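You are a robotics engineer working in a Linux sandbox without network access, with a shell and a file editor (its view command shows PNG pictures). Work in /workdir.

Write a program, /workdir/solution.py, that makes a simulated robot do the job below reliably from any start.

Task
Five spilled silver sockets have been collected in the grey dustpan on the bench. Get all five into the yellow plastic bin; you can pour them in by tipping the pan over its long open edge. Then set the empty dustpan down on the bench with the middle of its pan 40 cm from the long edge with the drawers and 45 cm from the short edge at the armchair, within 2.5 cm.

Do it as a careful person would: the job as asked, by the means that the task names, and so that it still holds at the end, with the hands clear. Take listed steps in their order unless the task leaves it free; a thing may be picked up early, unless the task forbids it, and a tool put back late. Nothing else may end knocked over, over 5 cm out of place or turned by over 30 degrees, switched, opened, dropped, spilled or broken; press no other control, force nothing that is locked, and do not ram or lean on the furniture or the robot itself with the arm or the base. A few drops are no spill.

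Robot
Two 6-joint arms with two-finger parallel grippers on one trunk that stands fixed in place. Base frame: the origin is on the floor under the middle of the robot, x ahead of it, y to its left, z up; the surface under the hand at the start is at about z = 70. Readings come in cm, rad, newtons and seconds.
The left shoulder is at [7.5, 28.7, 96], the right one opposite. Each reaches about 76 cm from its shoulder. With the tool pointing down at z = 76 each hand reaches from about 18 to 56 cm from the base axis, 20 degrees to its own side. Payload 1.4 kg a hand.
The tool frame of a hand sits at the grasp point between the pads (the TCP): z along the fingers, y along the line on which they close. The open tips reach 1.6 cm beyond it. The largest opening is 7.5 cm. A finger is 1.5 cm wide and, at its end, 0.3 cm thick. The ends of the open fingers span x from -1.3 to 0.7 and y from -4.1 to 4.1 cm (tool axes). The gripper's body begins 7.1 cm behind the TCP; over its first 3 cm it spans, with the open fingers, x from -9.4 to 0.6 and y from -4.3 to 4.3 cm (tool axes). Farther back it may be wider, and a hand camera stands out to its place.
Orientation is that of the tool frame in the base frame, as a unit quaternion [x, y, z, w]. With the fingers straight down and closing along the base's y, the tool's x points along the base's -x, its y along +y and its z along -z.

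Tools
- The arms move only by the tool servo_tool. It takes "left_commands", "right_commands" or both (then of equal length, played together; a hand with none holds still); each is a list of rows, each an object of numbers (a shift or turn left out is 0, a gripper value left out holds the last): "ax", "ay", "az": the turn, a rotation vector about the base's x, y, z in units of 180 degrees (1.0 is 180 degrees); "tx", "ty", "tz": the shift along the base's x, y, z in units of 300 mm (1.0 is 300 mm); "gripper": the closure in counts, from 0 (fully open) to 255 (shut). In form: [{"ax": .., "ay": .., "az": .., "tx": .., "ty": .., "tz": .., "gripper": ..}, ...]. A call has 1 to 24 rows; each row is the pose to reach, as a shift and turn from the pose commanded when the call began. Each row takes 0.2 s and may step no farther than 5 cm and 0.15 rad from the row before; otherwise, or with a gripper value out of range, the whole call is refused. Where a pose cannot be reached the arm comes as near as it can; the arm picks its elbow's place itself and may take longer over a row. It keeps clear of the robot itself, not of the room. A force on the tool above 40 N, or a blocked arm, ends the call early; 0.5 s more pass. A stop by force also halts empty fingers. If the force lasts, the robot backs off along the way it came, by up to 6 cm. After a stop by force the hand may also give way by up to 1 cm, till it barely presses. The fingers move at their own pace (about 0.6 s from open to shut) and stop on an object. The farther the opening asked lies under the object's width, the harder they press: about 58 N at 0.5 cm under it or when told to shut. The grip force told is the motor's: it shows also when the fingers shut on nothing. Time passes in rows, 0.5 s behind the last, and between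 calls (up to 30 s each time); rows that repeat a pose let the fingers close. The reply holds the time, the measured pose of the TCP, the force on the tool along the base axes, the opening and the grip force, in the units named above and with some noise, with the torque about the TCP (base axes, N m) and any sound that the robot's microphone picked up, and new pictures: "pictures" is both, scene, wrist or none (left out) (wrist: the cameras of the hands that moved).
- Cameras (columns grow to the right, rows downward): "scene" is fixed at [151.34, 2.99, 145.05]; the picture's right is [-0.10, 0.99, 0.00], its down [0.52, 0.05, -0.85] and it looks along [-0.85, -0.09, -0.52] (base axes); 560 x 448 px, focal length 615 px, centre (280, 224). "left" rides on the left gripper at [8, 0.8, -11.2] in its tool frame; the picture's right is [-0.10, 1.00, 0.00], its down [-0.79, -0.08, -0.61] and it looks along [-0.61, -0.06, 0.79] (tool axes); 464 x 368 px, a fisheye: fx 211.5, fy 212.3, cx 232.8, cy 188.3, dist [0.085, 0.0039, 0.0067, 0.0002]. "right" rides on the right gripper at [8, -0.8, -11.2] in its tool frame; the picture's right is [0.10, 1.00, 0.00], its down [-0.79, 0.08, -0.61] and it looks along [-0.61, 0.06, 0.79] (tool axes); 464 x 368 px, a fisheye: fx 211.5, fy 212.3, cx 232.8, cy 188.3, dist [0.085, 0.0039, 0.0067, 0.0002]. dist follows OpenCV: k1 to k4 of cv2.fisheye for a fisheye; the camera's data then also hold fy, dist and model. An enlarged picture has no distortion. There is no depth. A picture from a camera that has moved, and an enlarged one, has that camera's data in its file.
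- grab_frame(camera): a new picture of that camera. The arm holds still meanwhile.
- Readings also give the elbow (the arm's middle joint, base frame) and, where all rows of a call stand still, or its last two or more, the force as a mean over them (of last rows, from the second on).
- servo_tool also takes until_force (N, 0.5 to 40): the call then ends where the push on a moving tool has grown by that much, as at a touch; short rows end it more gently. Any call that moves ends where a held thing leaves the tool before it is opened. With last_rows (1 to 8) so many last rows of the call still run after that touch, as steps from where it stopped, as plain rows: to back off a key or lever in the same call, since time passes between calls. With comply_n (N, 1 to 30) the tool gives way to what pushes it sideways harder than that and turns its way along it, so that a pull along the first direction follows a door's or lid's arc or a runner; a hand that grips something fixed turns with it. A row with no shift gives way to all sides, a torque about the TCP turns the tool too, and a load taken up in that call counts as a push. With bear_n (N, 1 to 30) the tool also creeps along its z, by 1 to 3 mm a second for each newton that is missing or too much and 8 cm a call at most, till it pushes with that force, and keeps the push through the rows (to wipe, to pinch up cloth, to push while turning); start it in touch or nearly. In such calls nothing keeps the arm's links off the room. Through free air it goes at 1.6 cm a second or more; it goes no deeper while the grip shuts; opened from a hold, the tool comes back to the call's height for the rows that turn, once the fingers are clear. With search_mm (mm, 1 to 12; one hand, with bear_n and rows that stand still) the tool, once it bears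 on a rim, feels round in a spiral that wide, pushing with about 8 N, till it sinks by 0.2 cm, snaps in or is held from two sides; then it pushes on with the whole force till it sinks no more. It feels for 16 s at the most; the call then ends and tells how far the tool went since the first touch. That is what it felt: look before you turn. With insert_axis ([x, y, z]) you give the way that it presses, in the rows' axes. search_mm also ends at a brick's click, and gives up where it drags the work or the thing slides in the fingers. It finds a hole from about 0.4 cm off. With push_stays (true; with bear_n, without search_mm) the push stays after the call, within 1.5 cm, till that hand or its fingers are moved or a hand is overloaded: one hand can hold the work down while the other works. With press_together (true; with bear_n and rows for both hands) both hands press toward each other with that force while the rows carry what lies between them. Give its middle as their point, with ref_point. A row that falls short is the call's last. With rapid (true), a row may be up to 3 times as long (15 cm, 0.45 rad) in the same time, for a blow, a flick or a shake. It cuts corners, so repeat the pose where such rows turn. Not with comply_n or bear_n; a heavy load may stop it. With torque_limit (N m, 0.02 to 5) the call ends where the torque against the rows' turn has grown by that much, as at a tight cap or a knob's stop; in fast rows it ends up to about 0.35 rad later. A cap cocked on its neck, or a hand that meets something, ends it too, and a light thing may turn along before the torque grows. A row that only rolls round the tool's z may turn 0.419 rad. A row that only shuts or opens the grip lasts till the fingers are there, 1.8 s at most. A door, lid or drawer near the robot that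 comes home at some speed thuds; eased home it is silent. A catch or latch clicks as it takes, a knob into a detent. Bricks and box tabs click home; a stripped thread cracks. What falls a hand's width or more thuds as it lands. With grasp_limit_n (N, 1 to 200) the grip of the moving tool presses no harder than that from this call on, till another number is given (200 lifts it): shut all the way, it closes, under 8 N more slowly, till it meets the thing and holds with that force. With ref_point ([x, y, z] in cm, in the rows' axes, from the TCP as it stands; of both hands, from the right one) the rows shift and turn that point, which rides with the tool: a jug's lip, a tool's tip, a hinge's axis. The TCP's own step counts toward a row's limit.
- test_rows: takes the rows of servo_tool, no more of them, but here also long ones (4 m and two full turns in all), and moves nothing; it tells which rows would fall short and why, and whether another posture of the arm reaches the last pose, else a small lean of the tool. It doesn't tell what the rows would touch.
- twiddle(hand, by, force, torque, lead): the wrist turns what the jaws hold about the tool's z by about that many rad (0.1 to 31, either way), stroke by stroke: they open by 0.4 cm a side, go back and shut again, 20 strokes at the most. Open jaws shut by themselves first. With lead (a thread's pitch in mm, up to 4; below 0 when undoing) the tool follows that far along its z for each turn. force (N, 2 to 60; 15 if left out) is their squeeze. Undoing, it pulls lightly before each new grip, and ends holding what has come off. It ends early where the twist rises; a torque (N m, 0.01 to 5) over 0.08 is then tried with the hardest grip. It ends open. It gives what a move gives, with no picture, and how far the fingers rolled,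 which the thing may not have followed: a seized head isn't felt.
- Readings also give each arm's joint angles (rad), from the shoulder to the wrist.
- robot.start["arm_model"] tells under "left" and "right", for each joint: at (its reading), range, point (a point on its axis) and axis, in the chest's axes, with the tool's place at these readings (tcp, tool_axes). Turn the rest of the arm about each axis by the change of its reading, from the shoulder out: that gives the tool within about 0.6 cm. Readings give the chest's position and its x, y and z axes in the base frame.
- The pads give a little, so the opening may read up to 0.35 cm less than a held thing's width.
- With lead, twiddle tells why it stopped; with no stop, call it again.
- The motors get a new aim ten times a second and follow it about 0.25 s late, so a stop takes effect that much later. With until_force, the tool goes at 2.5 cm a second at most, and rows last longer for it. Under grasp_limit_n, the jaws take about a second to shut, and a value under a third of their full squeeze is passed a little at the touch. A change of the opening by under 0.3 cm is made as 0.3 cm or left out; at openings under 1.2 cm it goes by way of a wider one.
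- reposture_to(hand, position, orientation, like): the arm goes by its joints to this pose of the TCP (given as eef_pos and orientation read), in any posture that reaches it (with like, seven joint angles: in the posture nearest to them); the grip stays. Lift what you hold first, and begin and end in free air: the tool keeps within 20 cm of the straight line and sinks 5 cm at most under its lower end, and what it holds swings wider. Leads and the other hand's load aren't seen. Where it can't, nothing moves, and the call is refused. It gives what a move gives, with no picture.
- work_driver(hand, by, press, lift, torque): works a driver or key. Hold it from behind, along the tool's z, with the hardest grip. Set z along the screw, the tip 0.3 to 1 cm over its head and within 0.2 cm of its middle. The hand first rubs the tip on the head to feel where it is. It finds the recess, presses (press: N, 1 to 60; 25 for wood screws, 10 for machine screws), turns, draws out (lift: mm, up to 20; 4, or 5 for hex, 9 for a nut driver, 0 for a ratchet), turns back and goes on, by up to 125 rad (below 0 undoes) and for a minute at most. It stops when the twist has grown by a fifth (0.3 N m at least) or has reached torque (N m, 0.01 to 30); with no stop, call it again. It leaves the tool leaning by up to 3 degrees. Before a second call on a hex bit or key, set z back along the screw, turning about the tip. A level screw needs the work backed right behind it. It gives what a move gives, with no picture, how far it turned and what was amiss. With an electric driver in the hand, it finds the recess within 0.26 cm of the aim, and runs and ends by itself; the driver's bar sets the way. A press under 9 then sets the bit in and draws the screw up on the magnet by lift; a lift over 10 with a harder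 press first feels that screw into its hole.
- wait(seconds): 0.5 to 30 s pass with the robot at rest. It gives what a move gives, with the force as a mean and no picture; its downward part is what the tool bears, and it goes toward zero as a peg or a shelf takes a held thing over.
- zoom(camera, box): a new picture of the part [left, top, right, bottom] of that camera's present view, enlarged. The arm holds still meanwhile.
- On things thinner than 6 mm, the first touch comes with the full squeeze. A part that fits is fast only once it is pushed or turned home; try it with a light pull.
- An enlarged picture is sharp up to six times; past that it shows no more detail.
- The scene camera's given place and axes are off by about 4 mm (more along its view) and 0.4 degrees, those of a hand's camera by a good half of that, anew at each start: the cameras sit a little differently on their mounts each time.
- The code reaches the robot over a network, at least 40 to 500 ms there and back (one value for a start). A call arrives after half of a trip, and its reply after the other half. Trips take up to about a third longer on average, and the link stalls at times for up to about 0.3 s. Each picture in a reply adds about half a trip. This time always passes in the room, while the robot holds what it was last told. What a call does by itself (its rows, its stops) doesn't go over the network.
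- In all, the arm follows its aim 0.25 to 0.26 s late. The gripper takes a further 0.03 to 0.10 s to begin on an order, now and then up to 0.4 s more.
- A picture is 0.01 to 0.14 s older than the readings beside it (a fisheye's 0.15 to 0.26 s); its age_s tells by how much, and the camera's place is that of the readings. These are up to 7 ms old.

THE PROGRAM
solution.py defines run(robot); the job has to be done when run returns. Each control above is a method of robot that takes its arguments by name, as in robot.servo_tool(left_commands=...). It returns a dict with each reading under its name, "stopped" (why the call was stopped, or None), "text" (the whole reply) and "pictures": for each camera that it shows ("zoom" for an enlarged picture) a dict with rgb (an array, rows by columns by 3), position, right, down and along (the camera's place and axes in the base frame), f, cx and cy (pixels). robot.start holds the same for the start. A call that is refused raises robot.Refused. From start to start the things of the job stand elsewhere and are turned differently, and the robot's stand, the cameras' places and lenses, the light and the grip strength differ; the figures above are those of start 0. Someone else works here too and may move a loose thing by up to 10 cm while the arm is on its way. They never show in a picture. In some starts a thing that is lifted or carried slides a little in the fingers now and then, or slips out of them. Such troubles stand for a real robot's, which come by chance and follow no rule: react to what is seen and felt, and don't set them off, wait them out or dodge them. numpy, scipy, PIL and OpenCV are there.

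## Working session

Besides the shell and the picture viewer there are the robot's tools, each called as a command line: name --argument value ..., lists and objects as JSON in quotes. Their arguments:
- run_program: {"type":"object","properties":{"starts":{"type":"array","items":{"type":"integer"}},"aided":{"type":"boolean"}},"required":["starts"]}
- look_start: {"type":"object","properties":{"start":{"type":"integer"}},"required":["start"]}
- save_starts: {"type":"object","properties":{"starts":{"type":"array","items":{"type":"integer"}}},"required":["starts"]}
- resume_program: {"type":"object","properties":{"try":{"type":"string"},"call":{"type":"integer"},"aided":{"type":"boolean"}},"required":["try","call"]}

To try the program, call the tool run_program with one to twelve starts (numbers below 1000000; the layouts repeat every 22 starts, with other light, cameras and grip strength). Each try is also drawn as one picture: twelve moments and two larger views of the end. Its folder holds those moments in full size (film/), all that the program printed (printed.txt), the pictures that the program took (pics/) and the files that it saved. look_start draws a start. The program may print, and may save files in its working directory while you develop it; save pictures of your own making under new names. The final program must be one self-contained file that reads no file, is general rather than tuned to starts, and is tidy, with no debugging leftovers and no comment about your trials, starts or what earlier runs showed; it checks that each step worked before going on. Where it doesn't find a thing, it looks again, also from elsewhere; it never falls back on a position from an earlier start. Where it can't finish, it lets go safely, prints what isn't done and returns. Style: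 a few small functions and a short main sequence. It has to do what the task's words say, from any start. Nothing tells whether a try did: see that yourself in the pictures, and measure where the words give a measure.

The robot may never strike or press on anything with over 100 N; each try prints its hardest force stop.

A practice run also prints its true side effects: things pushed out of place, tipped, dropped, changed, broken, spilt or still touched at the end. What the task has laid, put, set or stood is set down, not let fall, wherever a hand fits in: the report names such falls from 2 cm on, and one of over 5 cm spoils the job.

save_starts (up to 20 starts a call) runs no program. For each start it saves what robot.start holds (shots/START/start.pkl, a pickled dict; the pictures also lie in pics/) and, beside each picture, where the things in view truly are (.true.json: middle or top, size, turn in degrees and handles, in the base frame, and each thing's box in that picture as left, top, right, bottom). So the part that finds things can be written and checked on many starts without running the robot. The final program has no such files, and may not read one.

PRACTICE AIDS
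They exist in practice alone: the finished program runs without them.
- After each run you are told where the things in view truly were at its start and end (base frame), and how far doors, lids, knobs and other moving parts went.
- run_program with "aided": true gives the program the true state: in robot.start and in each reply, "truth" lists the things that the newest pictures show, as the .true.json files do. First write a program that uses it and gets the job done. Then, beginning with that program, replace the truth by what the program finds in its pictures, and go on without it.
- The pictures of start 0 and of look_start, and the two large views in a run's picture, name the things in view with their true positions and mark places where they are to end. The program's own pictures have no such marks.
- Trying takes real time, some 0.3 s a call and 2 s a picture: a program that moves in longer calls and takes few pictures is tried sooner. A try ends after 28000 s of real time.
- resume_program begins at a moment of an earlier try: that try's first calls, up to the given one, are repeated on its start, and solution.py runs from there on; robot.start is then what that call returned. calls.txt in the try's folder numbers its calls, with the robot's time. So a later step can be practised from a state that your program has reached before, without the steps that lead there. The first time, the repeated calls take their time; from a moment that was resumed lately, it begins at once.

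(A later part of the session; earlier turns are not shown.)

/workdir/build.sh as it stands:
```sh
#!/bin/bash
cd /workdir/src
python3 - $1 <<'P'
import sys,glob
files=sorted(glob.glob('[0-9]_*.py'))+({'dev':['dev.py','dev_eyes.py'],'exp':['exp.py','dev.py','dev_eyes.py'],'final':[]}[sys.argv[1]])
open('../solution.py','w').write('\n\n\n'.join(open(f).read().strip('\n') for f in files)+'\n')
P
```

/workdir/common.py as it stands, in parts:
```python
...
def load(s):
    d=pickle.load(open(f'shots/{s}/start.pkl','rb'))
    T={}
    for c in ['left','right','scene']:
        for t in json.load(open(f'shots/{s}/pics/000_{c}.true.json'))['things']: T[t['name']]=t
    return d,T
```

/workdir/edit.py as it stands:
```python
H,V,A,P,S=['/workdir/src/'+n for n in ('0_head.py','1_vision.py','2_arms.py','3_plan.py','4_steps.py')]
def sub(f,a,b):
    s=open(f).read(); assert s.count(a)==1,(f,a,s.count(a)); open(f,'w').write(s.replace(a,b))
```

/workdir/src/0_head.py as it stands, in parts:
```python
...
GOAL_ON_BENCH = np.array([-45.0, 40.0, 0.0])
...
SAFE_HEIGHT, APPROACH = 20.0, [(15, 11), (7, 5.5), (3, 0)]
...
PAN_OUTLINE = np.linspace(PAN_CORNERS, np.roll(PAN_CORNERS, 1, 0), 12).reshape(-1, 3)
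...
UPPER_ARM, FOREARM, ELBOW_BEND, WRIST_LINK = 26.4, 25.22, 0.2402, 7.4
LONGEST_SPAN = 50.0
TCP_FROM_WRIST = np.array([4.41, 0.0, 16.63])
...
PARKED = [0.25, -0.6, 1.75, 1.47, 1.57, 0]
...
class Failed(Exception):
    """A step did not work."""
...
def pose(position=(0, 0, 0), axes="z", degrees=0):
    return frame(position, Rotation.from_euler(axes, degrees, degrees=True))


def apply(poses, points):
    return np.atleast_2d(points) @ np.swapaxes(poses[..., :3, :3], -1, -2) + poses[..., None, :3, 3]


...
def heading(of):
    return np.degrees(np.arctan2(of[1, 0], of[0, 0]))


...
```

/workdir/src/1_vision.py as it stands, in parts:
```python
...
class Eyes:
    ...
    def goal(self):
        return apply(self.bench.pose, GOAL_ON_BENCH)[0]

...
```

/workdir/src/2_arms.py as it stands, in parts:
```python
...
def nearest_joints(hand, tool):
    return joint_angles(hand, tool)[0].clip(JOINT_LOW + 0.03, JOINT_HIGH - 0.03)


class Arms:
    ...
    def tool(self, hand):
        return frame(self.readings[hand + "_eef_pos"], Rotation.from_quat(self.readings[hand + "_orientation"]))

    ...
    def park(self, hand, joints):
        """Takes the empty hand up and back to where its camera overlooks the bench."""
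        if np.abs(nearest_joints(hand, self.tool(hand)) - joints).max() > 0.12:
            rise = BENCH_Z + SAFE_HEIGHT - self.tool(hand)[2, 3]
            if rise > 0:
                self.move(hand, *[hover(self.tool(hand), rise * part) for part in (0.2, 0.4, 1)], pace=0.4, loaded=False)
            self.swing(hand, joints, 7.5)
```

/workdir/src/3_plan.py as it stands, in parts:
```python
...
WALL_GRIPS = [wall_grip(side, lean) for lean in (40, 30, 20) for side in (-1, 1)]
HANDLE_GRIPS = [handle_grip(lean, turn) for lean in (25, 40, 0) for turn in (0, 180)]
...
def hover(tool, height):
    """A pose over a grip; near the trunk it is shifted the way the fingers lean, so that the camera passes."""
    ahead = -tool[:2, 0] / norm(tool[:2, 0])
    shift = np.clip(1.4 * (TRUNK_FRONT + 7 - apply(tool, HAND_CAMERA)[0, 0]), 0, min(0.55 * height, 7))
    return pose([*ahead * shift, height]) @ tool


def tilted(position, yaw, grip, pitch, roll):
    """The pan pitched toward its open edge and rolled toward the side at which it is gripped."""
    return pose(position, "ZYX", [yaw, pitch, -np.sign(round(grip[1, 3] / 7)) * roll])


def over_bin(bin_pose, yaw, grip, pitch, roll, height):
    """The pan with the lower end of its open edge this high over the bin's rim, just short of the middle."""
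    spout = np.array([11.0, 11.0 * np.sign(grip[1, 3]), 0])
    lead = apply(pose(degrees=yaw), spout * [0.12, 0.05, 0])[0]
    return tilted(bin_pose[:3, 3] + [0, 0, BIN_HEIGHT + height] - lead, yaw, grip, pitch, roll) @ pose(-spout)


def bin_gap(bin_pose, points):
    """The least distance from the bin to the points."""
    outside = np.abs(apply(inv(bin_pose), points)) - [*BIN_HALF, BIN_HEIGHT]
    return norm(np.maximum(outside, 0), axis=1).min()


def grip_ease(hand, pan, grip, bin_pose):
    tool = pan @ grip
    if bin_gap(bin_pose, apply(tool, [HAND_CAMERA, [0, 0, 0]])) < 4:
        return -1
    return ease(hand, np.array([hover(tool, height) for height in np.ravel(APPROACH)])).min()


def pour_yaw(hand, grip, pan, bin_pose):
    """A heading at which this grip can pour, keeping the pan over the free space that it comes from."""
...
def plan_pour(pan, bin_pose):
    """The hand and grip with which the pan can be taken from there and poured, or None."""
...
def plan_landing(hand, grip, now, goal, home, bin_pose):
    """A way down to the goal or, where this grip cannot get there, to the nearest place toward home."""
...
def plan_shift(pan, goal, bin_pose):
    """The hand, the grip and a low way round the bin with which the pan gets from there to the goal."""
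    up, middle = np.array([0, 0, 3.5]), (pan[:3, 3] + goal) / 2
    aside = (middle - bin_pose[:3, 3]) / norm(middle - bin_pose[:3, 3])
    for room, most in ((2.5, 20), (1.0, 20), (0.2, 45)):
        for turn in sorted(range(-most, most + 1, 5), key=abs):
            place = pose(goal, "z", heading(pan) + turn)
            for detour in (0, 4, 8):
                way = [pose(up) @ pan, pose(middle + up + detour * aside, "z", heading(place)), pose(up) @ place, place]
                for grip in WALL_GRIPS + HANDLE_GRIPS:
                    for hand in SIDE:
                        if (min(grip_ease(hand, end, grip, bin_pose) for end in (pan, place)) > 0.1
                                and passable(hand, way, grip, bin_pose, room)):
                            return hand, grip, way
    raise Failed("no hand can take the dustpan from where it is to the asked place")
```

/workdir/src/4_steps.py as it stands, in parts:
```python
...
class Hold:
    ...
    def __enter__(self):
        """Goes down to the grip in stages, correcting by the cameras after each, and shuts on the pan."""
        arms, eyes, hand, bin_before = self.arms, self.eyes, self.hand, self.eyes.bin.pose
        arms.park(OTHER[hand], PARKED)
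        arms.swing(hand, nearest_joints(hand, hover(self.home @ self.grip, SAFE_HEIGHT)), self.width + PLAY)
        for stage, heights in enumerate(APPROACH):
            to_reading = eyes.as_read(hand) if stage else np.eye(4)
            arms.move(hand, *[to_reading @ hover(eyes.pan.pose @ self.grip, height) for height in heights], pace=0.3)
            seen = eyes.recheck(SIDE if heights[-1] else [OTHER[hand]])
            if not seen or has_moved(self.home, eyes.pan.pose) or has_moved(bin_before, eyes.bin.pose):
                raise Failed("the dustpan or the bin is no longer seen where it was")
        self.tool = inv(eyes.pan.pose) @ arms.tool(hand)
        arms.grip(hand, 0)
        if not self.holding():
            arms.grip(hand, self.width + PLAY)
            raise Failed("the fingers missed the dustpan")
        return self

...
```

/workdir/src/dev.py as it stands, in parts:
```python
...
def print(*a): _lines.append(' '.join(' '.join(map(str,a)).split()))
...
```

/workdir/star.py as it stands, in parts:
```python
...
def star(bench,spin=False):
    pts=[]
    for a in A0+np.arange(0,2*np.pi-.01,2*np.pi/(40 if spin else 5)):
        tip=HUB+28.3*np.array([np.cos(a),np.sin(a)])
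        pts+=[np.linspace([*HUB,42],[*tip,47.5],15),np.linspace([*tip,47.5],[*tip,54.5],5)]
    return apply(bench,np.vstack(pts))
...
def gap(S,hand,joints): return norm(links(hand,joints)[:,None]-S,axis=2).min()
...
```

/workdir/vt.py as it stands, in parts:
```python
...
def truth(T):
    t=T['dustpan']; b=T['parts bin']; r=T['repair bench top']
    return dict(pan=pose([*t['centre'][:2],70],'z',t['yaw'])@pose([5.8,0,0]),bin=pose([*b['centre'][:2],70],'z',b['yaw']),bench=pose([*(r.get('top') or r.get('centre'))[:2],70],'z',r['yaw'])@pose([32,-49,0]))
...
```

View /workdir/pics/m0.png

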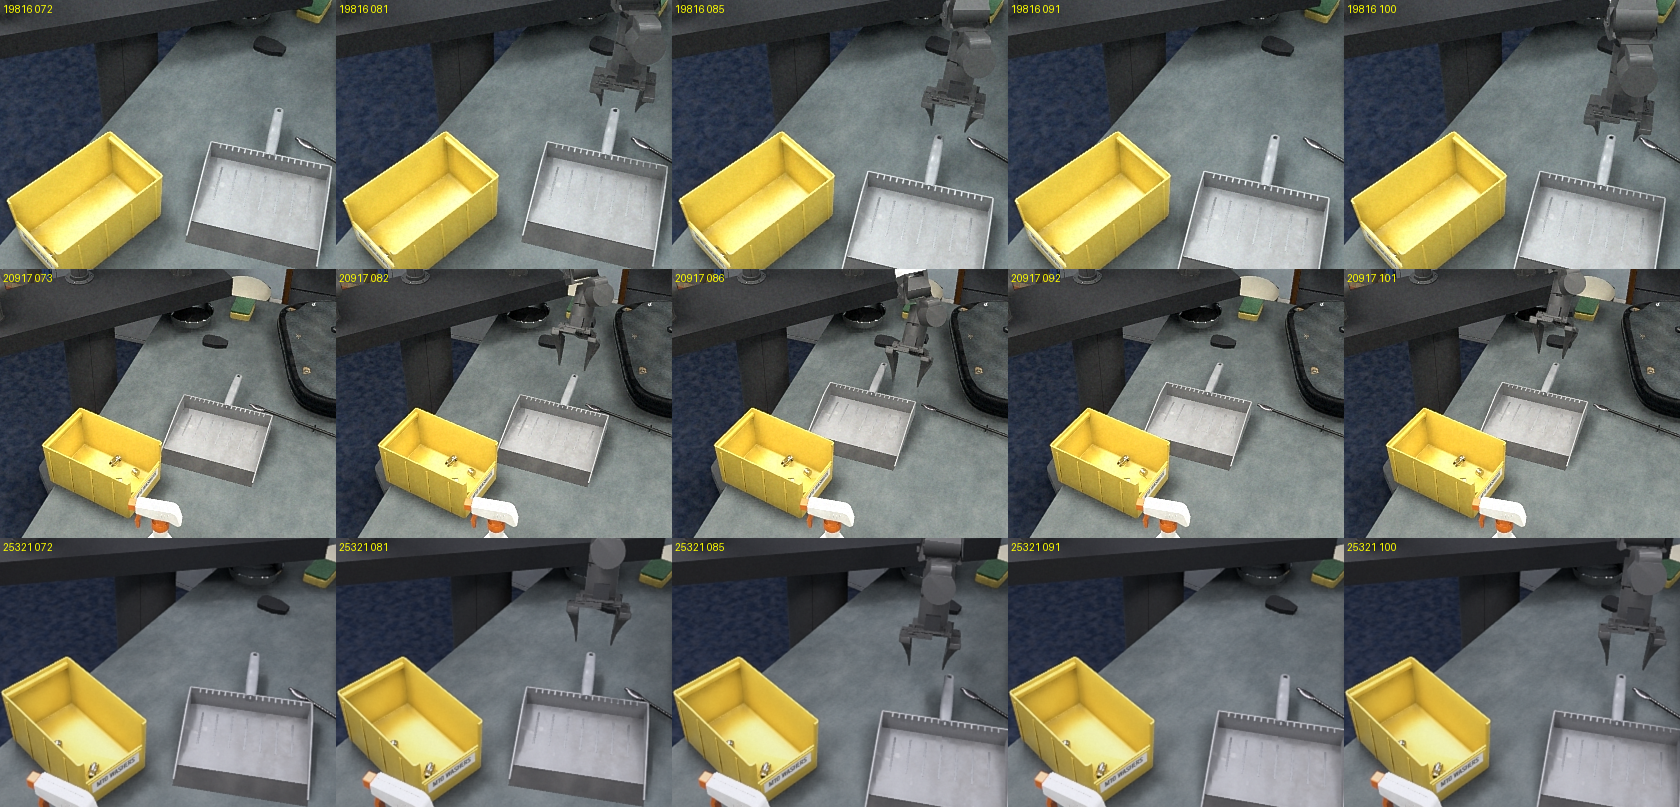

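```bash
cd /workdir && cat > t_star2.py <<'P'
exec(open('/workdir/star.py').read().split("if __name__")[0])
from multiprocessing import Pool
def gname(g): return next(n for n,x in [(f'H{i}',x) for i,x in enumerate(HANDLE_GRIPS)]+[(f'W{i}',x) for i,x in enumerate(WALL_GRIPS)] if x is g)
def clear(S,hand,pan,grip):
    t=pan@grip; Q=[nearest_joints(hand,hover(t,h)) for h in (0,4,7,11,15,SAFE_HEIGHT)]
    return min(gap(S,hand,x) for x in [*Q,*np.linspace(Q[-1],PARKED,9)])
def case(it):
    rng=np.random.default_rng(it)
    s=it%22; d,T=load(s); G=truth(T); pan,B,bench=G['pan'],G['bin'],G['bench']; goal=apply(bench,GOAL_ON_BENCH)[0]; S=star(bench)
    hand,grip=plan_pour(pan,B); yaw=pour_yaw(hand,grip,pan,B)
    try: place=plan_landing(hand,grip,over_bin(B,yaw,grip,0,0,7),goal,pan,B)[-1]
    except Failed: place=pan
    a=rng.uniform(0,6.28); r=rng.uniform(4,10); D=pose([r*np.cos(a),r*np.sin(a),0]); place=D@place
    if bin_gap(B,apply(place,PAN_OUTLINE))<1 or apply(inv(bench)@place,PAN_OUTLINE)[:,1].min()<0: return None
    try:
        h,g,w=plan_shift(place,goal,B); c=[clear(S,h,place,g),clear(S,h,w[-1],g)]; msg=f'{h[0]}{gname(g)} {heading(w[-1]):.0f} [{c[0]:.0f} {c[1]:.0f}]'
    except Failed: c=[99]; msg='FAIL'
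    return it,s,min(c),f'{D[:2,3].round()} at {place[:2,3].round()} {heading(place):.0f} {msg}'
if __name__=='__main__':
    R=[r for r in Pool().map(case,range(int(sys.argv[1]))) if r]
    print(len(R),'fail',sum('FAIL' in r[3] for r in R),'gap<7',sum(r[2]<7 for r in R),'gap<10',sum(r[2]<10 for r in R),'gap<13',sum(r[2]<13 for r in R))
    for r in R:
        if r[2]<10 or 'FAIL' in r[3]: print(r[0],r[1],r[3])
P
time python3 t_star2.py 330; grep -l "no longer seen" runs/*/log.txt runs/*/printed.txt | tr '\n' ' '
```

```text
271 fail 9 gap<7 1 gap<10 16 gap<13 61
33 11 [-7.  3.] at [41.  8.] -40 FAIL
41 19 [ 8. -2.] at [78.  3.] -90 FAIL
53 9 [8. 1.] at [74. 10.] -45 lH2 -45 [8 12]
65 21 [7. 2.] at [72. 12.] -45 lH2 -45 [8 12]
85 19 [7. 2.] at [77.  7.] -90 FAIL
93 5 [ 7. -1.] at [73.  9.] -45 lH2 -45 [10 12]
112 2 [7. 6.] at [70. 20.] -30 lH0 -30 [8 16]
143 11 [-8.  5.] at [40. 11.] -40 FAIL
147 15 [ 9. -1.] at [74.  9.] -45 lH2 -45 [9 12]
150 18 [10.  0.] at [75. 10.] -45 lH2 -45 [8 12]
165 11 [-7.  2.] at [41.  7.] -40 FAIL
167 13 [6. 5.] at [75. 11.] -40 lH2 -40 [8 13]
173 19 [6. 3.] at [76.  8.] -90 FAIL
184 8 [7. 1.] at [73. 10.] -45 lH2 -45 [8 12]
188 12 [7. 5.] at [70. 19.] -30 lH0 -30 [9 16]
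191 15 [ 9. -2.] at [74.  8.] -45 lH2 -45 [10 12]
195 19 [4. 1.] at [74.  6.] -90 FAIL
217 19 [ 5. -6.] at [75. -1.] -90 FAIL
230 10 [7. 0.] at [73. 10.] -45 lH2 -45 [9 12]
233 13 [6. 4.] at [75. 10.] -40 lH2 -40 [9 13]
239 19 [5. 1.] at [75.  6.] -90 FAIL
242 0 [8. 5.] at [72. 19.] -30 lH0 -30 [9 16]
279 15 [9. 3.] at [74. 12.] -45 lH2 -45 [6 12]
285 21 [5. 1.] at [71. 11.] -45 lH2 -45 [9 12]
326 18 [7. 2.] at [72. 12.] -45 lH2 -45 [8 12]
runs/022_start55/log.txt runs/027_start19816/printed.txt runs/027_start20917/printed.txt runs/027_start25321/printed.txt 
real	0m24.218s
user	0m45.524s
sys	0m0.406s
```

```bash
cd /workdir && rm -rf src_bak5 && cp -r src src_bak5 && python3 - <<'P'
from edit import *
sub(P,'''def tilted(position, yaw''','''def way_in(tool, height):
    """A pose of the empty hand over a grip; far out it is drawn in as it rises, so that the arm stays low there."""
    return pose([-np.clip(tool[0, 3] - FAR_OUT, 0, max(height - 7, 0)), 0, 0]) @ hover(tool, height)


def tilted(position, yaw''')
sub(P,"np.array([hover(tool, height) for height in np.ravel(APPROACH)])","np.array([way_in(tool, height) for height in np.ravel(APPROACH)])")
sub(A,"[hover(self.tool(hand), rise * part)","[way_in(self.tool(hand), rise * part)")
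sub(S,"nearest_joints(hand, hover(self.home @ self.grip, SAFE_HEIGHT))","nearest_joints(hand, way_in(self.home @ self.grip, SAFE_HEIGHT))")
sub(S,"to_reading @ hover(eyes.pan.pose","to_reading @ way_in(eyes.pan.pose")
sub(H,"LONGEST_SPAN = 50.0","LONGEST_SPAN, FAR_OUT = 50.0, 45.0")
sub(P,'''with which the pan gets from there to the goal."""''','''with which the pan gets to the goal or else part of the way."""''')
sub(P,'''    raise Failed("no hand can take the dustpan''','''    if norm(goal - middle) > 5:
        return plan_shift(pan, middle, bin_pose)
    raise Failed("no hand can take the dustpan''')
s=open('t_star2.py').read().replace("hover(t,h)","way_in(t,h)").replace("{heading(w[-1]):.0f} [{c[0]:.0f} {c[1]:.0f}]'","{heading(w[-1]):.0f} [{c[0]:.0f} {c[1]:.0f}]'\n        for _ in range(3):\n            if norm(w[-1][:3,3]-goal)>1: h,g,w=plan_shift(w[-1],goal,B); c.append(clear(S,h,w[-1],g))\n        if norm(w[-1][:3,3]-goal)>1: raise Failed")
open('t_star2.py','w').write(s)
P
time python3 t_star2.py 330; grep -B8 -A8 "no longer" runs/022_start55/log.txt | cut -c1-150
```

```text
271 fail 5 gap<7 0 gap<10 0 gap<13 0
41 19 [ 8. -2.] at [78.  3.] -90 FAIL
85 19 [7. 2.] at [77.  7.] -90 FAIL
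173 19 [6. 3.] at [76.  8.] -90 FAIL
217 19 [ 5. -6.] at [75. -1.] -90 FAIL
239 19 [5. 1.] at [75.  6.] -90 FAIL
#69 right 8 t 84.8 [35.9 8.7 84.1] F [-1 0 2] open 4.5
L18 ok pan [47.8 5.9 70. ][-46.4 0. 0. ] bin [ 60.8 -13.4] -39 [[64, 60, 63], [62, 21, 23]] ERR [-0.1 -0.1 0. 0. 0. -0.4] [ 0.2 -0.1]
toolerr [-0.2 -0.3 0.4 0.3 -0.5 -0.8]
#73 right 7 t 88.6 [36.1 8.7 77.6] F [-1 0 2] open 4.5
L19 ok pan [47.8 5.9 70. ][-46.4 0. 0. ] bin [ 60.7 -13.5] -39 [[61, 60, 63], [55, 21, 24]] ERR [-0.2 -0.1 0. 0. 0. -0.4] [ 0.1 -0.2]
toolerr [ 0.6 -0.1 -0.3 -0.1 -1.2 -0.5]
#77 right 6 t 92.3 [35.1 8.3 72.6] F [ 0 -1 2] open 4.5
L20 NOTSEEN pan [47.8 5.9 70. ][-46.4 0. 0. ] bin [ 60.5 -13.4] -41 [[56, 49], [64, 47]] ERR [-0.2 -0.1 0. 0. 0. -0.4] [-0.1 -0.1]
Trouble: the dustpan or the bin is no longer seen where it was
#80 right 11 t 96.0 [35.2 8.2 89. ] F [ 2 3 -3] open 4.5
#81 right 15 t 99.6 [ 21. -26.1 110.1] F [ 0 -1 -2] open 7.5
L21 ok pan [47.8 5.9 70. ][-46.1 0. 0. ] bin [ 60.6 -13.4] -40 [[64, 78, 80], [67, 56, 76]] ERR [-0.2 -0.2 0. 0. 0. -0.1] [-0. -0.1]
L99 spots 0.01
L98 left [[-4.4, -10.8, 1.7], [-2.1, -10.8, 1.8], [-6.5, -9.3, 1.2], [0.2, -11.1, 1.8], [-7.2, -11.1, 1.7]]
#88 right 14 t 105.3 [35.5 7.9 92.5] F [-2 -4 0] open 4.5
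#89 right 8 t 107.5 [35.9 8.8 84.1] F [0 0 2] open 4.5
L22 ok pan [47.8 5.9 70. ][-45.9 0. 0. ] bin [ 60.7 -13.4] -40 [[63, 62, 64], [65, 23, 24]] ERR [-0.1 -0.2 0. 0. 0. 0.1] [ 0.1 -0.1]
real	0m28.234s
user	0m53.674s
sys	0m0.291s
```

```bash
cd /workdir && ./build.sh dev && python3 t_plan3.py 150 1 | tail -12
```

```text
2 pan [-7.7 -2.3] -1 pan [34.  9.] bin [ 59. -19.] he asked place gap at goal 5.0
6 pan [-3.6 -4.2] -3 pan [35.  5.] bin [ 60. -21.] he asked place gap at goal 6.9
6 pan [-5.1  2.1] 7 pan [39. 11.] bin [ 60. -21.] he asked place gap at goal 6.9
[((np.str_('bin'), 'home+shift'), 1), ((np.str_('bin'), 'ok'), 10), ((np.str_('bin'), 'ok+shift'), 26), ((np.str_('pan'), 'he asked place'), 3), ((np.str_('pan'), 'ok'), 16), ((np.str_('pan'), 'ok+shift'), 17)] 21.500032424926758
```

run_program --starts '[113,121,123,124,129,130,152,24220]' --aided true

```text
start 113: the program ran to its end; ended at 125 s after 108 calls; force stops 0; side effects: none; picture: runs/030_start113/film.png
truly, at the start (base frame, cm): 19 mm socket middle [43.1, 3.6, 71.8], turned -45.0 degrees; parts bin middle [58.1, -20.4, 76.2], turned 142.0 degrees; 17 mm socket middle [48.8, 3.6, 71.8], turned -45.0 degrees; 13 mm socket middle [43.1, 9.2, 71.7], turned -45.0 degrees; 10 mm socket middle [43.1, -2.1, 71.8], turned -45.0 degrees; 8 mm socket middle [37.5, 3.6, 71.7], turned -45.0 degrees; dustpan middle [40.5, 6.2, 73.2], turned -45.0 degrees; repair bench top top [82.7, 7.8, 70.0], turned -45.0 degrees; lever paddle middle [22.0, 29.1, 70.7], turned -45.0 degrees; steel parts dish middle [7.1, 28.3, 72.1], turned -45.0 degrees; worn castor middle [57.6, 33.1, 122.9], turned -45.0 degrees; worn castor wheel middle [57.9, 32.9, 124.5], turned to -0.0 degrees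 (shut 0.0, open 360.0); tool drawer middle [21.4, 23.4, 59.1], slid to 0.0 (shut 0.0, open 33.0)
truly, at the end (base frame, cm): 19 mm socket middle [60.1, -15.5, 71.5], turned -10.0 degrees; parts bin middle [58.2, -20.6, 76.2], turned 142.0 degrees; 17 mm socket middle [61.2, -25.5, 71.4], turned -121.0 degrees; 13 mm socket middle [64.6, -19.5, 71.2], turned -61.0 degrees; 10 mm socket middle [62.8, -21.7, 71.8], turned 111.0 degrees; dustpan middle [62.2, 12.7, 73.2], turned -25.0 degrees; repair bench top top [82.7, 7.8, 70.0], turned -45.0 degrees; third castor wheel middle [28.7, 48.0, 124.5], turned to -0.0 degrees (shut 0.0, open 360.0); lever paddle middle [22.0, 29.1, 70.7], turned -45.0 degrees; worn castor middle [57.6, 33.1, 122.9], turned -45.0 degrees; worn castor wheel middle [57.9, 32.9, 124.5], turned to -0.0 degrees (shut 0.0, open 360.0); steel parts dish middle [7.1, 28.3, 72.1], turned -45.0 degrees; sponge middle [10.6, 46.0, 71.6]
truly, parts that move: worn castor wheel turns from 0 (shut) to 360 (open) degrees: -0 at the start, -0 to -0 on the way, -0 at the end; tool drawer slides from 0 (shut) to 330 (open) mm: 0 at the start, 0 to 0 on the way, 0 at the end; third castor wheel turns from 0 (shut) to 360 (open) degrees: -0 at the start, -0 to -0 on the way, -0 at the end; parts drawer slides from 0 (shut) to 330 (open) mm: 0 at the start, 0 to 0 on the way, 0 at the end

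start 121: the program ran to its end; ended at 123 s after 99 calls; force stops 0; side effects: none; picture: runs/030_start121/film.png
truly, at the start (base frame, cm): 19 mm socket middle [46.7, 7.1, 71.8], turned -45.0 degrees; parts bin middle [60.6, -13.4, 76.2], turned -40.0 degrees; 17 mm socket middle [52.3, 7.1, 71.8], turned -45.0 degrees; 13 mm socket middle [46.7, 12.7, 71.7], turned -45.0 degrees; 10 mm socket middle [46.7, 1.4, 71.8], turned -45.0 degrees; 8 mm socket middle [41.0, 7.1, 71.7], turned -45.0 degrees; dustpan middle [44.0, 9.7, 73.2], turned -45.0 degrees; repair bench top top [86.3, 11.3, 70.0], turned -45.0 degrees; lever paddle middle [25.6, 32.6, 70.7], turned -45.0 degrees; steel parts dish middle [10.6, 31.8, 72.1], turned -45.0 degrees; tool drawer middle [25.0, 26.9, 59.1], slid to 0.0 (shut 0.0, open 33.0); worn castor wheel middle [61.4, 36.4, 124.5], turned to -0.0 degrees (shut 0.0, open 360.0); sponge middle [14.1, 49.5, 71.6]
truly, at the end (base frame, cm): parts bin middle [60.7, -13.5, 76.2], turned -41.0 degrees; 17 mm socket middle [66.7, -12.8, 71.4], turned -103.0 degrees; 13 mm socket middle [57.0, -14.6, 71.2], turned -176.0 degrees; 10 mm socket middle [60.0, -14.8, 71.2], turned -7.0 degrees; 8 mm socket middle [64.2, -18.7, 71.2], turned -40.0 degrees; dustpan middle [66.2, 18.0, 73.2], turned -38.0 degrees; repair bench top top [86.3, 11.3, 70.0], turned -45.0 degrees; castor middle [32.0, 51.8, 122.9], turned -45.0 degrees; third castor wheel middle [32.2, 51.6, 124.5], turned to -0.0 degrees (shut 0.0, open 360.0); lever paddle middle [25.6, 32.6, 70.7], turned -45.0 degrees; steel parts dish middle [10.6, 31.8, 72.1], turned -45.0 degrees; worn castor middle [61.2, 36.6, 122.9], turned -45.0 degrees; worn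 castor wheel middle [61.4, 36.4, 124.5], turned to -0.0 degrees (shut 0.0, open 360.0)
truly, parts that move: tool drawer slides from 0 (shut) to 330 (open) mm: 0 at the start, 0 to 0 on the way, 0 at the end; worn castor wheel turns from 0 (shut) to 360 (open) degrees: -0 at the start, -0 to -0 on the way, -0 at the end; third castor wheel turns from 0 (shut) to 360 (open) degrees: -0 at the start, -0 to -0 on the way, -0 at the end; parts drawer slides from 0 (shut) to 330 (open) mm: 0 at the start, 0 to 0 on the way, 0 at the end; spare castor wheel turns from 0 (shut) to 360 (open) degrees: -0 at the start, -0 to -0 on the way, -0 at the end

start 123: the program ran to its end; ended at 133 s after 112 calls; force stops 0; side effects: none; picture: runs/030_start123/film.png
truly, at the start (base frame, cm): 19 mm socket middle [46.7, 0.0, 71.8], turned -45.0 degrees; parts bin middle [66.1, -30.0, 76.2], turned 128.0 degrees; 17 mm socket middle [52.3, 0.0, 71.8], turned -45.0 degrees; 13 mm socket middle [46.7, 5.7, 71.7], turned -45.0 degrees; 10 mm socket middle [46.7, -5.6, 71.8], turned -45.0 degrees; 8 mm socket middle [41.0, 0.0, 71.7], turned -45.0 degrees; dustpan middle [44.0, 2.7, 73.2], turned -45.0 degrees; repair bench top top [86.3, 4.3, 70.0], turned -45.0 degrees; lever paddle middle [25.6, 25.6, 70.7], turned -45.0 degrees; steel parts dish middle [10.6, 24.8, 72.1], turned -45.0 degrees; tool drawer middle [25.0, 19.9, 59.1], slid to 0.0 (shut 0.0, open 33.0)
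truly, at the end (base frame, cm): parts bin middle [66.3, -30.2, 76.2], turned 128.0 degrees; 17 mm socket middle [73.1, -24.4, 71.4], turned 179.0 degrees; 10 mm socket middle [65.4, -24.7, 71.2], turned -15.0 degrees; dustpan middle [66.8, 11.4, 73.2], turned -46.0 degrees; repair bench top top [86.3, 4.3, 70.0], turned -45.0 degrees; castor middle [32.0, 44.8, 122.9], turned -45.0 degrees; third castor wheel middle [32.2, 44.5, 124.5], turned to -0.0 degrees (shut 0.0, open 360.0); lever paddle middle [25.6, 25.6, 70.7], turned -45.0 degrees; steel parts dish middle [10.6, 24.8, 72.1], turned -45.0 degrees; worn castor middle [61.2, 29.6, 122.9], turned -45.0 degrees; sponge middle [14.1, 42.4, 71.6]; worn castor wheel middle [61.4, 29.3, 124.5], turned to -0.0 degrees (shut 0.0, open 360.0)
truly, parts that move: tool drawer slides from 0 (shut) to 330 (open) mm: 0 at the start, 0 to 0 on the way, 0 at the end; worn castor wheel turns from 0 (shut) to 360 (open) degrees: -0 at the start, -0 to -0 on the way, -0 at the end; third castor wheel turns from 0 (shut) to 360 (open) degrees: -0 at the start, -0 to -0 on the way, -0 at the end; parts drawer slides from 0 (shut) to 330 (open) mm: 0 at the start, 0 to 0 on the way, 0 at the end; spray bottle trigger turns from 0 (shut) to 20 (open) degrees: -0 at the start, -0 to -0 on the way, -0 at the end; gas lift socket turns from 0 (shut) to 12 (open) degrees: -0 at the start, -0 to -0 on the way, -0 at the end; tilt tension knob turns from 0 (shut) to 2160 (open) degrees: 720 at the start, 720 to 720 on the way, 720 at the end

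start 124: the program ran to its end; ended at 134 s after 108 calls; force stops 0; side effects: none; picture: runs/030_start124/film.png
truly, at the start (base frame, cm): 19 mm socket middle [46.7, 7.1, 71.8], turned -45.0 degrees; parts bin middle [59.7, -17.2, 76.2], turned -62.0 degrees; 17 mm socket middle [52.3, 7.1, 71.8], turned -45.0 degrees; 13 mm socket middle [46.7, 12.8, 71.7], turned -45.0 degrees; 10 mm socket middle [46.7, 1.4, 71.8], turned -45.0 degrees; 8 mm socket middle [41.0, 7.1, 71.7], turned -45.0 degrees; dustpan middle [44.0, 9.8, 73.2], turned -45.0 degrees; repair bench top top [86.3, 11.3, 70.0], turned -45.0 degrees; lever paddle middle [25.5, 32.6, 70.7], turned -45.0 degrees; steel parts dish middle [10.6, 31.8, 72.1], turned -45.0 degrees; tool drawer middle [25.0, 27.0, 59.1], slid to 0.0 (shut 0.0, open 33.0)
truly, at the end (base frame, cm): parts bin middle [59.8, -17.3, 76.2], turned -62.0 degrees; 17 mm socket middle [63.6, -19.1, 71.4], turned 168.0 degrees; 13 mm socket middle [70.7, -17.6, 71.2], turned 30.0 degrees; 8 mm socket middle [61.1, -22.0, 71.2], turned -137.0 degrees; dustpan middle [67.3, 18.2, 73.2], turned -51.0 degrees; repair bench top top [86.3, 11.3, 70.0], turned -45.0 degrees; castor middle [31.9, 51.8, 122.9], turned -45.0 degrees; third castor wheel middle [32.2, 51.6, 124.5], turned to -0.0 degrees (shut 0.0, open 360.0); lever paddle middle [25.5, 32.6, 70.7], turned -45.0 degrees; steel parts dish middle [10.6, 31.8, 72.1], turned -45.0 degrees; worn castor wheel middle [61.4, 36.4, 124.5], turned to -0.0 degrees (shut 0.0, open 360.0)
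truly, parts that move: tool drawer slides from 0 (shut) to 330 (open) mm: 0 at the start, 0 to 0 on the way, 0 at the end; worn castor wheel turns from 0 (shut) to 360 (open) degrees: -0 at the start, -0 to -0 on the way, -0 at the end; third castor wheel turns from 0 (shut) to 360 (open) degrees: -0 at the start, -0 to -0 on the way, -0 at the end; parts drawer slides from 0 (shut) to 330 (open) mm: 0 at the start, 0 to 0 on the way, 0 at the end

start 129: the program ran to its end; ended at 109 s after 73 calls; force stops 0; side effects: none; picture: runs/030_start129/film.png
truly, at the start (base frame, cm): 19 mm socket middle [48.0, 17.0, 71.8], turned -90.0 degrees; parts bin middle [42.0, -10.6, 76.2], turned 62.0 degrees; 17 mm socket middle [52.0, 13.0, 71.8], turned -90.0 degrees; 13 mm socket middle [52.0, 21.0, 71.7], turned -90.0 degrees; 10 mm socket middle [44.0, 13.0, 71.8], turned -90.0 degrees; 8 mm socket middle [44.0, 21.0, 71.7], turned -90.0 degrees; dustpan middle [48.0, 20.8, 73.2], turned -90.0 degrees; repair bench top top [79.0, -8.0, 70.0], turned -90.0 degrees
truly, at the end (base frame, cm): 19 mm socket middle [41.6, -17.0, 71.9], turned -115.0 degrees; parts bin middle [41.9, -10.8, 76.2], turned 62.0 degrees; 17 mm socket middle [37.5, -11.4, 71.4], turned 116.0 degrees; 10 mm socket middle [42.7, -14.7, 71.8], turned 107.0 degrees; 8 mm socket middle [47.3, -19.1, 71.2], turned 30.0 degrees; dustpan middle [70.3, 11.0, 73.2], turned -90.0 degrees; repair bench top top [79.0, -8.0, 70.0], turned -90.0 degrees; spray bottle trigger middle [59.4, -36.6, 92.5], turned to -0.0 degrees (shut 0.0, open 20.0)
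truly, parts that move: spray bottle trigger turns from 0 (shut) to 20 (open) degrees: -0 at the start, -0 to -0 on the way, -0 at the end; tool drawer slides from 0 (shut) to 330 (open) mm: 0 at the start, 0 to 0 on the way, 0 at the end; parts drawer slides from 0 (shut) to 330 (open) mm: 0 at the start, 0 to 0 on the way, 0 at the end

start 130: the program ran to its end; ended at 134 s after 73 calls; force stops 0; side effects: none; picture: runs/030_start130/film.png
truly, at the start (base frame, cm): 19 mm socket middle [43.1, 3.5, 71.8], turned -45.0 degrees; parts bin middle [62.4, -20.2, 76.2], turned -153.0 degrees; 17 mm socket middle [48.8, 3.5, 71.8], turned -45.0 degrees; 13 mm socket middle [43.1, 9.2, 71.7], turned -45.0 degrees; 10 mm socket middle [43.1, -2.1, 71.8], turned -45.0 degrees; 8 mm socket middle [37.5, 3.5, 71.7], turned -45.0 degrees; dustpan middle [40.5, 6.2, 73.2], turned -45.0 degrees; repair bench top top [82.7, 7.8, 70.0], turned -45.0 degrees; lever paddle middle [22.0, 29.1, 70.7], turned -45.0 degrees; tool drawer middle [21.4, 23.4, 59.1], slid to 0.0 (shut 0.0, open 33.0)
truly, at the end (base frame, cm): parts bin middle [62.4, -20.3, 76.2], turned -153.0 degrees; 17 mm socket middle [68.2, -22.9, 71.4], turned -132.0 degrees; dustpan middle [62.5, 13.2, 73.2], turned -31.0 degrees; repair bench top top [82.7, 7.8, 70.0], turned -45.0 degrees; third castor wheel middle [28.7, 48.0, 124.5], turned to -0.0 degrees (shut 0.0, open 360.0); lever paddle middle [22.0, 29.1, 70.7], turned -45.0 degrees; worn castor wheel middle [57.9, 32.8, 124.5], turned to -0.0 degrees (shut 0.0, open 360.0)
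truly, parts that move: tool drawer slides from 0 (shut) to 330 (open) mm: 0 at the start, 0 to 0 on the way, 0 at the end; third castor wheel turns from 0 (shut) to 360 (open) degrees: -0 at the start, -0 to -0 on the way, -0 at the end; worn castor wheel turns from 0 (shut) to 360 (open) degrees: -0 at the start, -0 to -0 on the way, -0 at the end; parts drawer slides from 0 (shut) to 330 (open) mm: 0 at the start, 0 to 0 on the way, 0 at the end; spray bottle trigger turns from 0 (shut) to 20 (open) degrees: -0 at the start, -0 to -0 on the way, -0 at the end

start 152: the program ran to its end; ended at 163 s after 108 calls; force stops 0; side effects: none; picture: runs/030_start152/film.png
truly, at the start (base frame, cm): 19 mm socket middle [43.1, 3.5, 71.8], turned -45.0 degrees; parts bin middle [62.4, -20.2, 76.2], turned -153.0 degrees; 17 mm socket middle [48.8, 3.5, 71.8], turned -45.0 degrees; 13 mm socket middle [43.1, 9.2, 71.7], turned -45.0 degrees; 10 mm socket middle [43.1, -2.1, 71.8], turned -45.0 degrees; 8 mm socket middle [37.5, 3.5, 71.7], turned -45.0 degrees; dustpan middle [40.5, 6.2, 73.2], turned -45.0 degrees; repair bench top top [82.7, 7.8, 70.0], turned -45.0 degrees; lever paddle middle [22.0, 29.1, 70.7], turned -45.0 degrees; steel parts dish middle [7.1, 28.3, 72.1], turned -45.0 degrees; worn castor middle [57.6, 33.1, 122.9], turned -45.0 degrees; worn castor wheel middle [57.9, 32.8, 124.5], turned to -0.0 degrees (shut 0.0, open 360.0); tool drawer middle [21.4, 23.4, 59.1], slid to 0.0 (shut 0.0, open 33.0)
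truly, at the end (base frame, cm): parts bin middle [62.5, -20.3, 76.2], turned -153.0 degrees; dustpan middle [64.8, 16.6, 73.2], turned -65.0 degrees; repair bench top top [82.7, 7.8, 70.0], turned -45.0 degrees; third castor wheel middle [28.7, 48.0, 124.5], turned to -0.0 degrees (shut 0.0, open 360.0); lever paddle middle [22.0, 29.1, 70.7], turned -45.0 degrees; worn castor middle [57.6, 33.1, 122.9], turned -45.0 degrees; worn castor wheel middle [57.9, 32.8, 124.5], turned to -0.0 degrees (shut 0.0, open 360.0); steel parts dish middle [7.1, 28.3, 72.1], turned -45.0 degrees; sponge middle [10.6, 46.0, 71.6]
truly, parts that move: worn castor wheel turns from 0 (shut) to 360 (open) degrees: -0 at the start, -0 to -0 on the way, -0 at the end; tool drawer slides from 0 (shut) to 330 (open) mm: 0 at the start, 0 to 0 on the way, 0 at the end; third castor wheel turns from 0 (shut) to 360 (open) degrees: -0 at the start, -0 to -0 on the way, -0 at the end; parts drawer slides from 0 (shut) to 330 (open) mm: 0 at the start, 0 to 0 on the way, 0 at the end; spray bottle trigger turns from 0 (shut) to 20 (open) degrees: -0 at the start, -0 to -0 on the way, -0 at the end; lever keeper screw turns from 0 (shut) to 1080 (open) degrees: 0 at the start, 0 to 0 on the way, 0 at the end; keeper tab washer turns from 0 (shut) to 180 (open) degrees: -0 at the start, -0 to -0 on the way, -0 at the end

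start 24220: the program ran to its end; ended at 128 s after 108 calls; force stops 0; side effects: none; picture: runs/030_start24220/film.png
truly, at the start (base frame, cm): 19 mm socket middle [43.1, 3.6, 71.8], turned -45.0 degrees; parts bin middle [62.4, -20.2, 76.2], turned -153.0 degrees; 17 mm socket middle [48.8, 3.6, 71.8], turned -45.0 degrees; 13 mm socket middle [43.1, 9.2, 71.7], turned -45.0 degrees; 10 mm socket middle [43.1, -2.1, 71.8], turned -45.0 degrees; 8 mm socket middle [37.5, 3.6, 71.7], turned -45.0 degrees; dustpan middle [40.5, 6.2, 73.2], turned -45.0 degrees; repair bench top top [82.7, 7.8, 70.0], turned -45.0 degrees; lever paddle middle [22.0, 29.1, 70.7], turned -45.0 degrees; steel parts dish middle [7.1, 28.3, 72.1], turned -45.0 degrees; tool drawer middle [21.4, 23.4, 59.1], slid to 0.0 (shut 0.0, open 33.0)
truly, at the end (base frame, cm): parts bin middle [62.5, -20.3, 76.2], turned -153.0 degrees; 13 mm socket middle [69.2, -20.4, 71.2], turned -164.0 degrees; dustpan middle [64.9, 16.4, 73.2], turned -66.0 degrees; repair bench top top [82.7, 7.8, 70.0], turned -45.0 degrees; castor middle [28.4, 48.3, 122.9], turned -45.0 degrees; third castor wheel middle [28.7, 48.0, 124.5], turned to -0.0 degrees (shut 0.0, open 360.0); lever paddle middle [22.0, 29.1, 70.7], turned -45.0 degrees; steel parts dish middle [7.1, 28.3, 72.1], turned -45.0 degrees; worn castor wheel middle [57.9, 32.9, 124.5], turned to -0.0 degrees (shut 0.0, open 360.0); sponge middle [10.6, 46.0, 71.6]
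truly, parts that move: tool drawer slides from 0 (shut) to 330 (open) mm: 0 at the start, 0 to 0 on the way, 0 at the end; worn castor wheel turns from 0 (shut) to 360 (open) degrees: -0 at the start, -0 to -0 on the way, -0 at the end; third castor wheel turns from 0 (shut) to 360 (open) degrees: -0 at the start, -0 to -0 on the way, -0 at the end; parts drawer slides from 0 (shut) to 330 (open) mm: 0 at the start, 0 to 0 on the way, 0 at the end; lever keeper screw turns from 0 (shut) to 1080 (open) degrees: 0 at the start, 0 to 0 on the way, 0 at the end; keeper tab washer turns from 0 (shut) to 180 (open) degrees: -0 at the start, -0 to -0 on the way, -0 at the end
```

```bash
cd /workdir && python3 summ.py 030 && python3 star.py 030
```

```text
030_start113 maxerr 0.5cm 2deg goalerr [ 0.5 -0. ] inbin 5 F 13 spots 0.1 [0.25 0.14 0.42] grasps 2 thuds 3 notseen 0 reach 0 tool [ 0.1 -0.6 -0.6 0.9 1.7 -0.9]
030_start121 maxerr 1.0cm 6deg goalerr [-0.2  0.2] inbin 5 F 8 spots 0.1 [0.18 0.14 0.12] grasps 2 thuds 5 notseen 0 reach 0 tool [-1. -1.1 0.1 0.9 -1.5 1.9]
     Trouble: stopped in row 7 (right hand): the held thing left the tool; the commanded pose is now the measured one
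030_start123 maxerr 0.7cm 2deg goalerr [-0.   0.1] inbin 5 F 16 spots 0.15 [0.27 0.16 0.15] grasps 2 thuds 4 notseen 1 reach 0 tool [ 0.5 0.4 1.1 2.7 -1.8 -2.1]
030_start124 maxerr 0.5cm 3deg goalerr [ 0.5 -0.2] inbin 5 F 11 spots 0.12 [0.17 0.12 0.19] grasps 2 thuds 4 notseen 0 reach 0 tool [ 0.8 -0.7 0. 0.6 -0.4 0.2]
030_start129 maxerr 0.4cm 1deg goalerr [-0.2  0.3] inbin 5 F 12 spots 0.07 [0.3 0.14 0.19] grasps 1 thuds 3 notseen 0 reach 0 tool [-0.3 -0.7 -1.3 1.1 2.2 2. ]
030_start130 maxerr 1.2cm 6deg goalerr [ 0.5 -0.1] inbin 5 F 8 spots 0.11 [0.13 0.16 0.14] grasps 1 thuds 4 notseen 0 reach 0 tool [-1.2 -0.3 -0.6 -1.6 -1.5 3.1]
030_start152 maxerr 0.6cm 3deg goalerr [-0.4  0.6] inbin 5 F 9 spots 0.07 [0.31 0.14 0.1 ] grasps 2 thuds 4 notseen 0 reach 0 tool [ 0.8 -0.1 -0.2 -0.8 -0.8 2. ]
030_start24220 maxerr 0.9cm 5deg goalerr [-0.3  0.4] inbin 5 F 9 spots 0.13 [0.24 0.13 0.42] grasps 2 thuds 3 notseen 0 reach 0 tool [-0.3 -0.5 -0.2 -1.2 -1.6 2.4]
030_start113 start 26 23 23 23 23 23 25 24 24 23 23 23 24 22 23
030_start121 start 30 28 29 35 36 37 38 37 31 32 32 33 33 32 28
030_start123 start 28 22 21 19 19 20 22 22 19 19 19 20 21 17 19
030_start124 start 31 28 28 32 32 33 33 33 30 30 30 31 31 31 27
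030_start129 start 48 50 45 45 49 52 52 52 53 47 47 50 51 49 48 51 51 49 48 30 30 36 38 38 36 37
030_start130 start 26 23
030_start152 start 26 23 23 27 26 26 27 27 26 26 26 26 26 25 23
030_start24220 start 28 23 23 27 27 27 28 27 26 26 26 26 26 25 23
```

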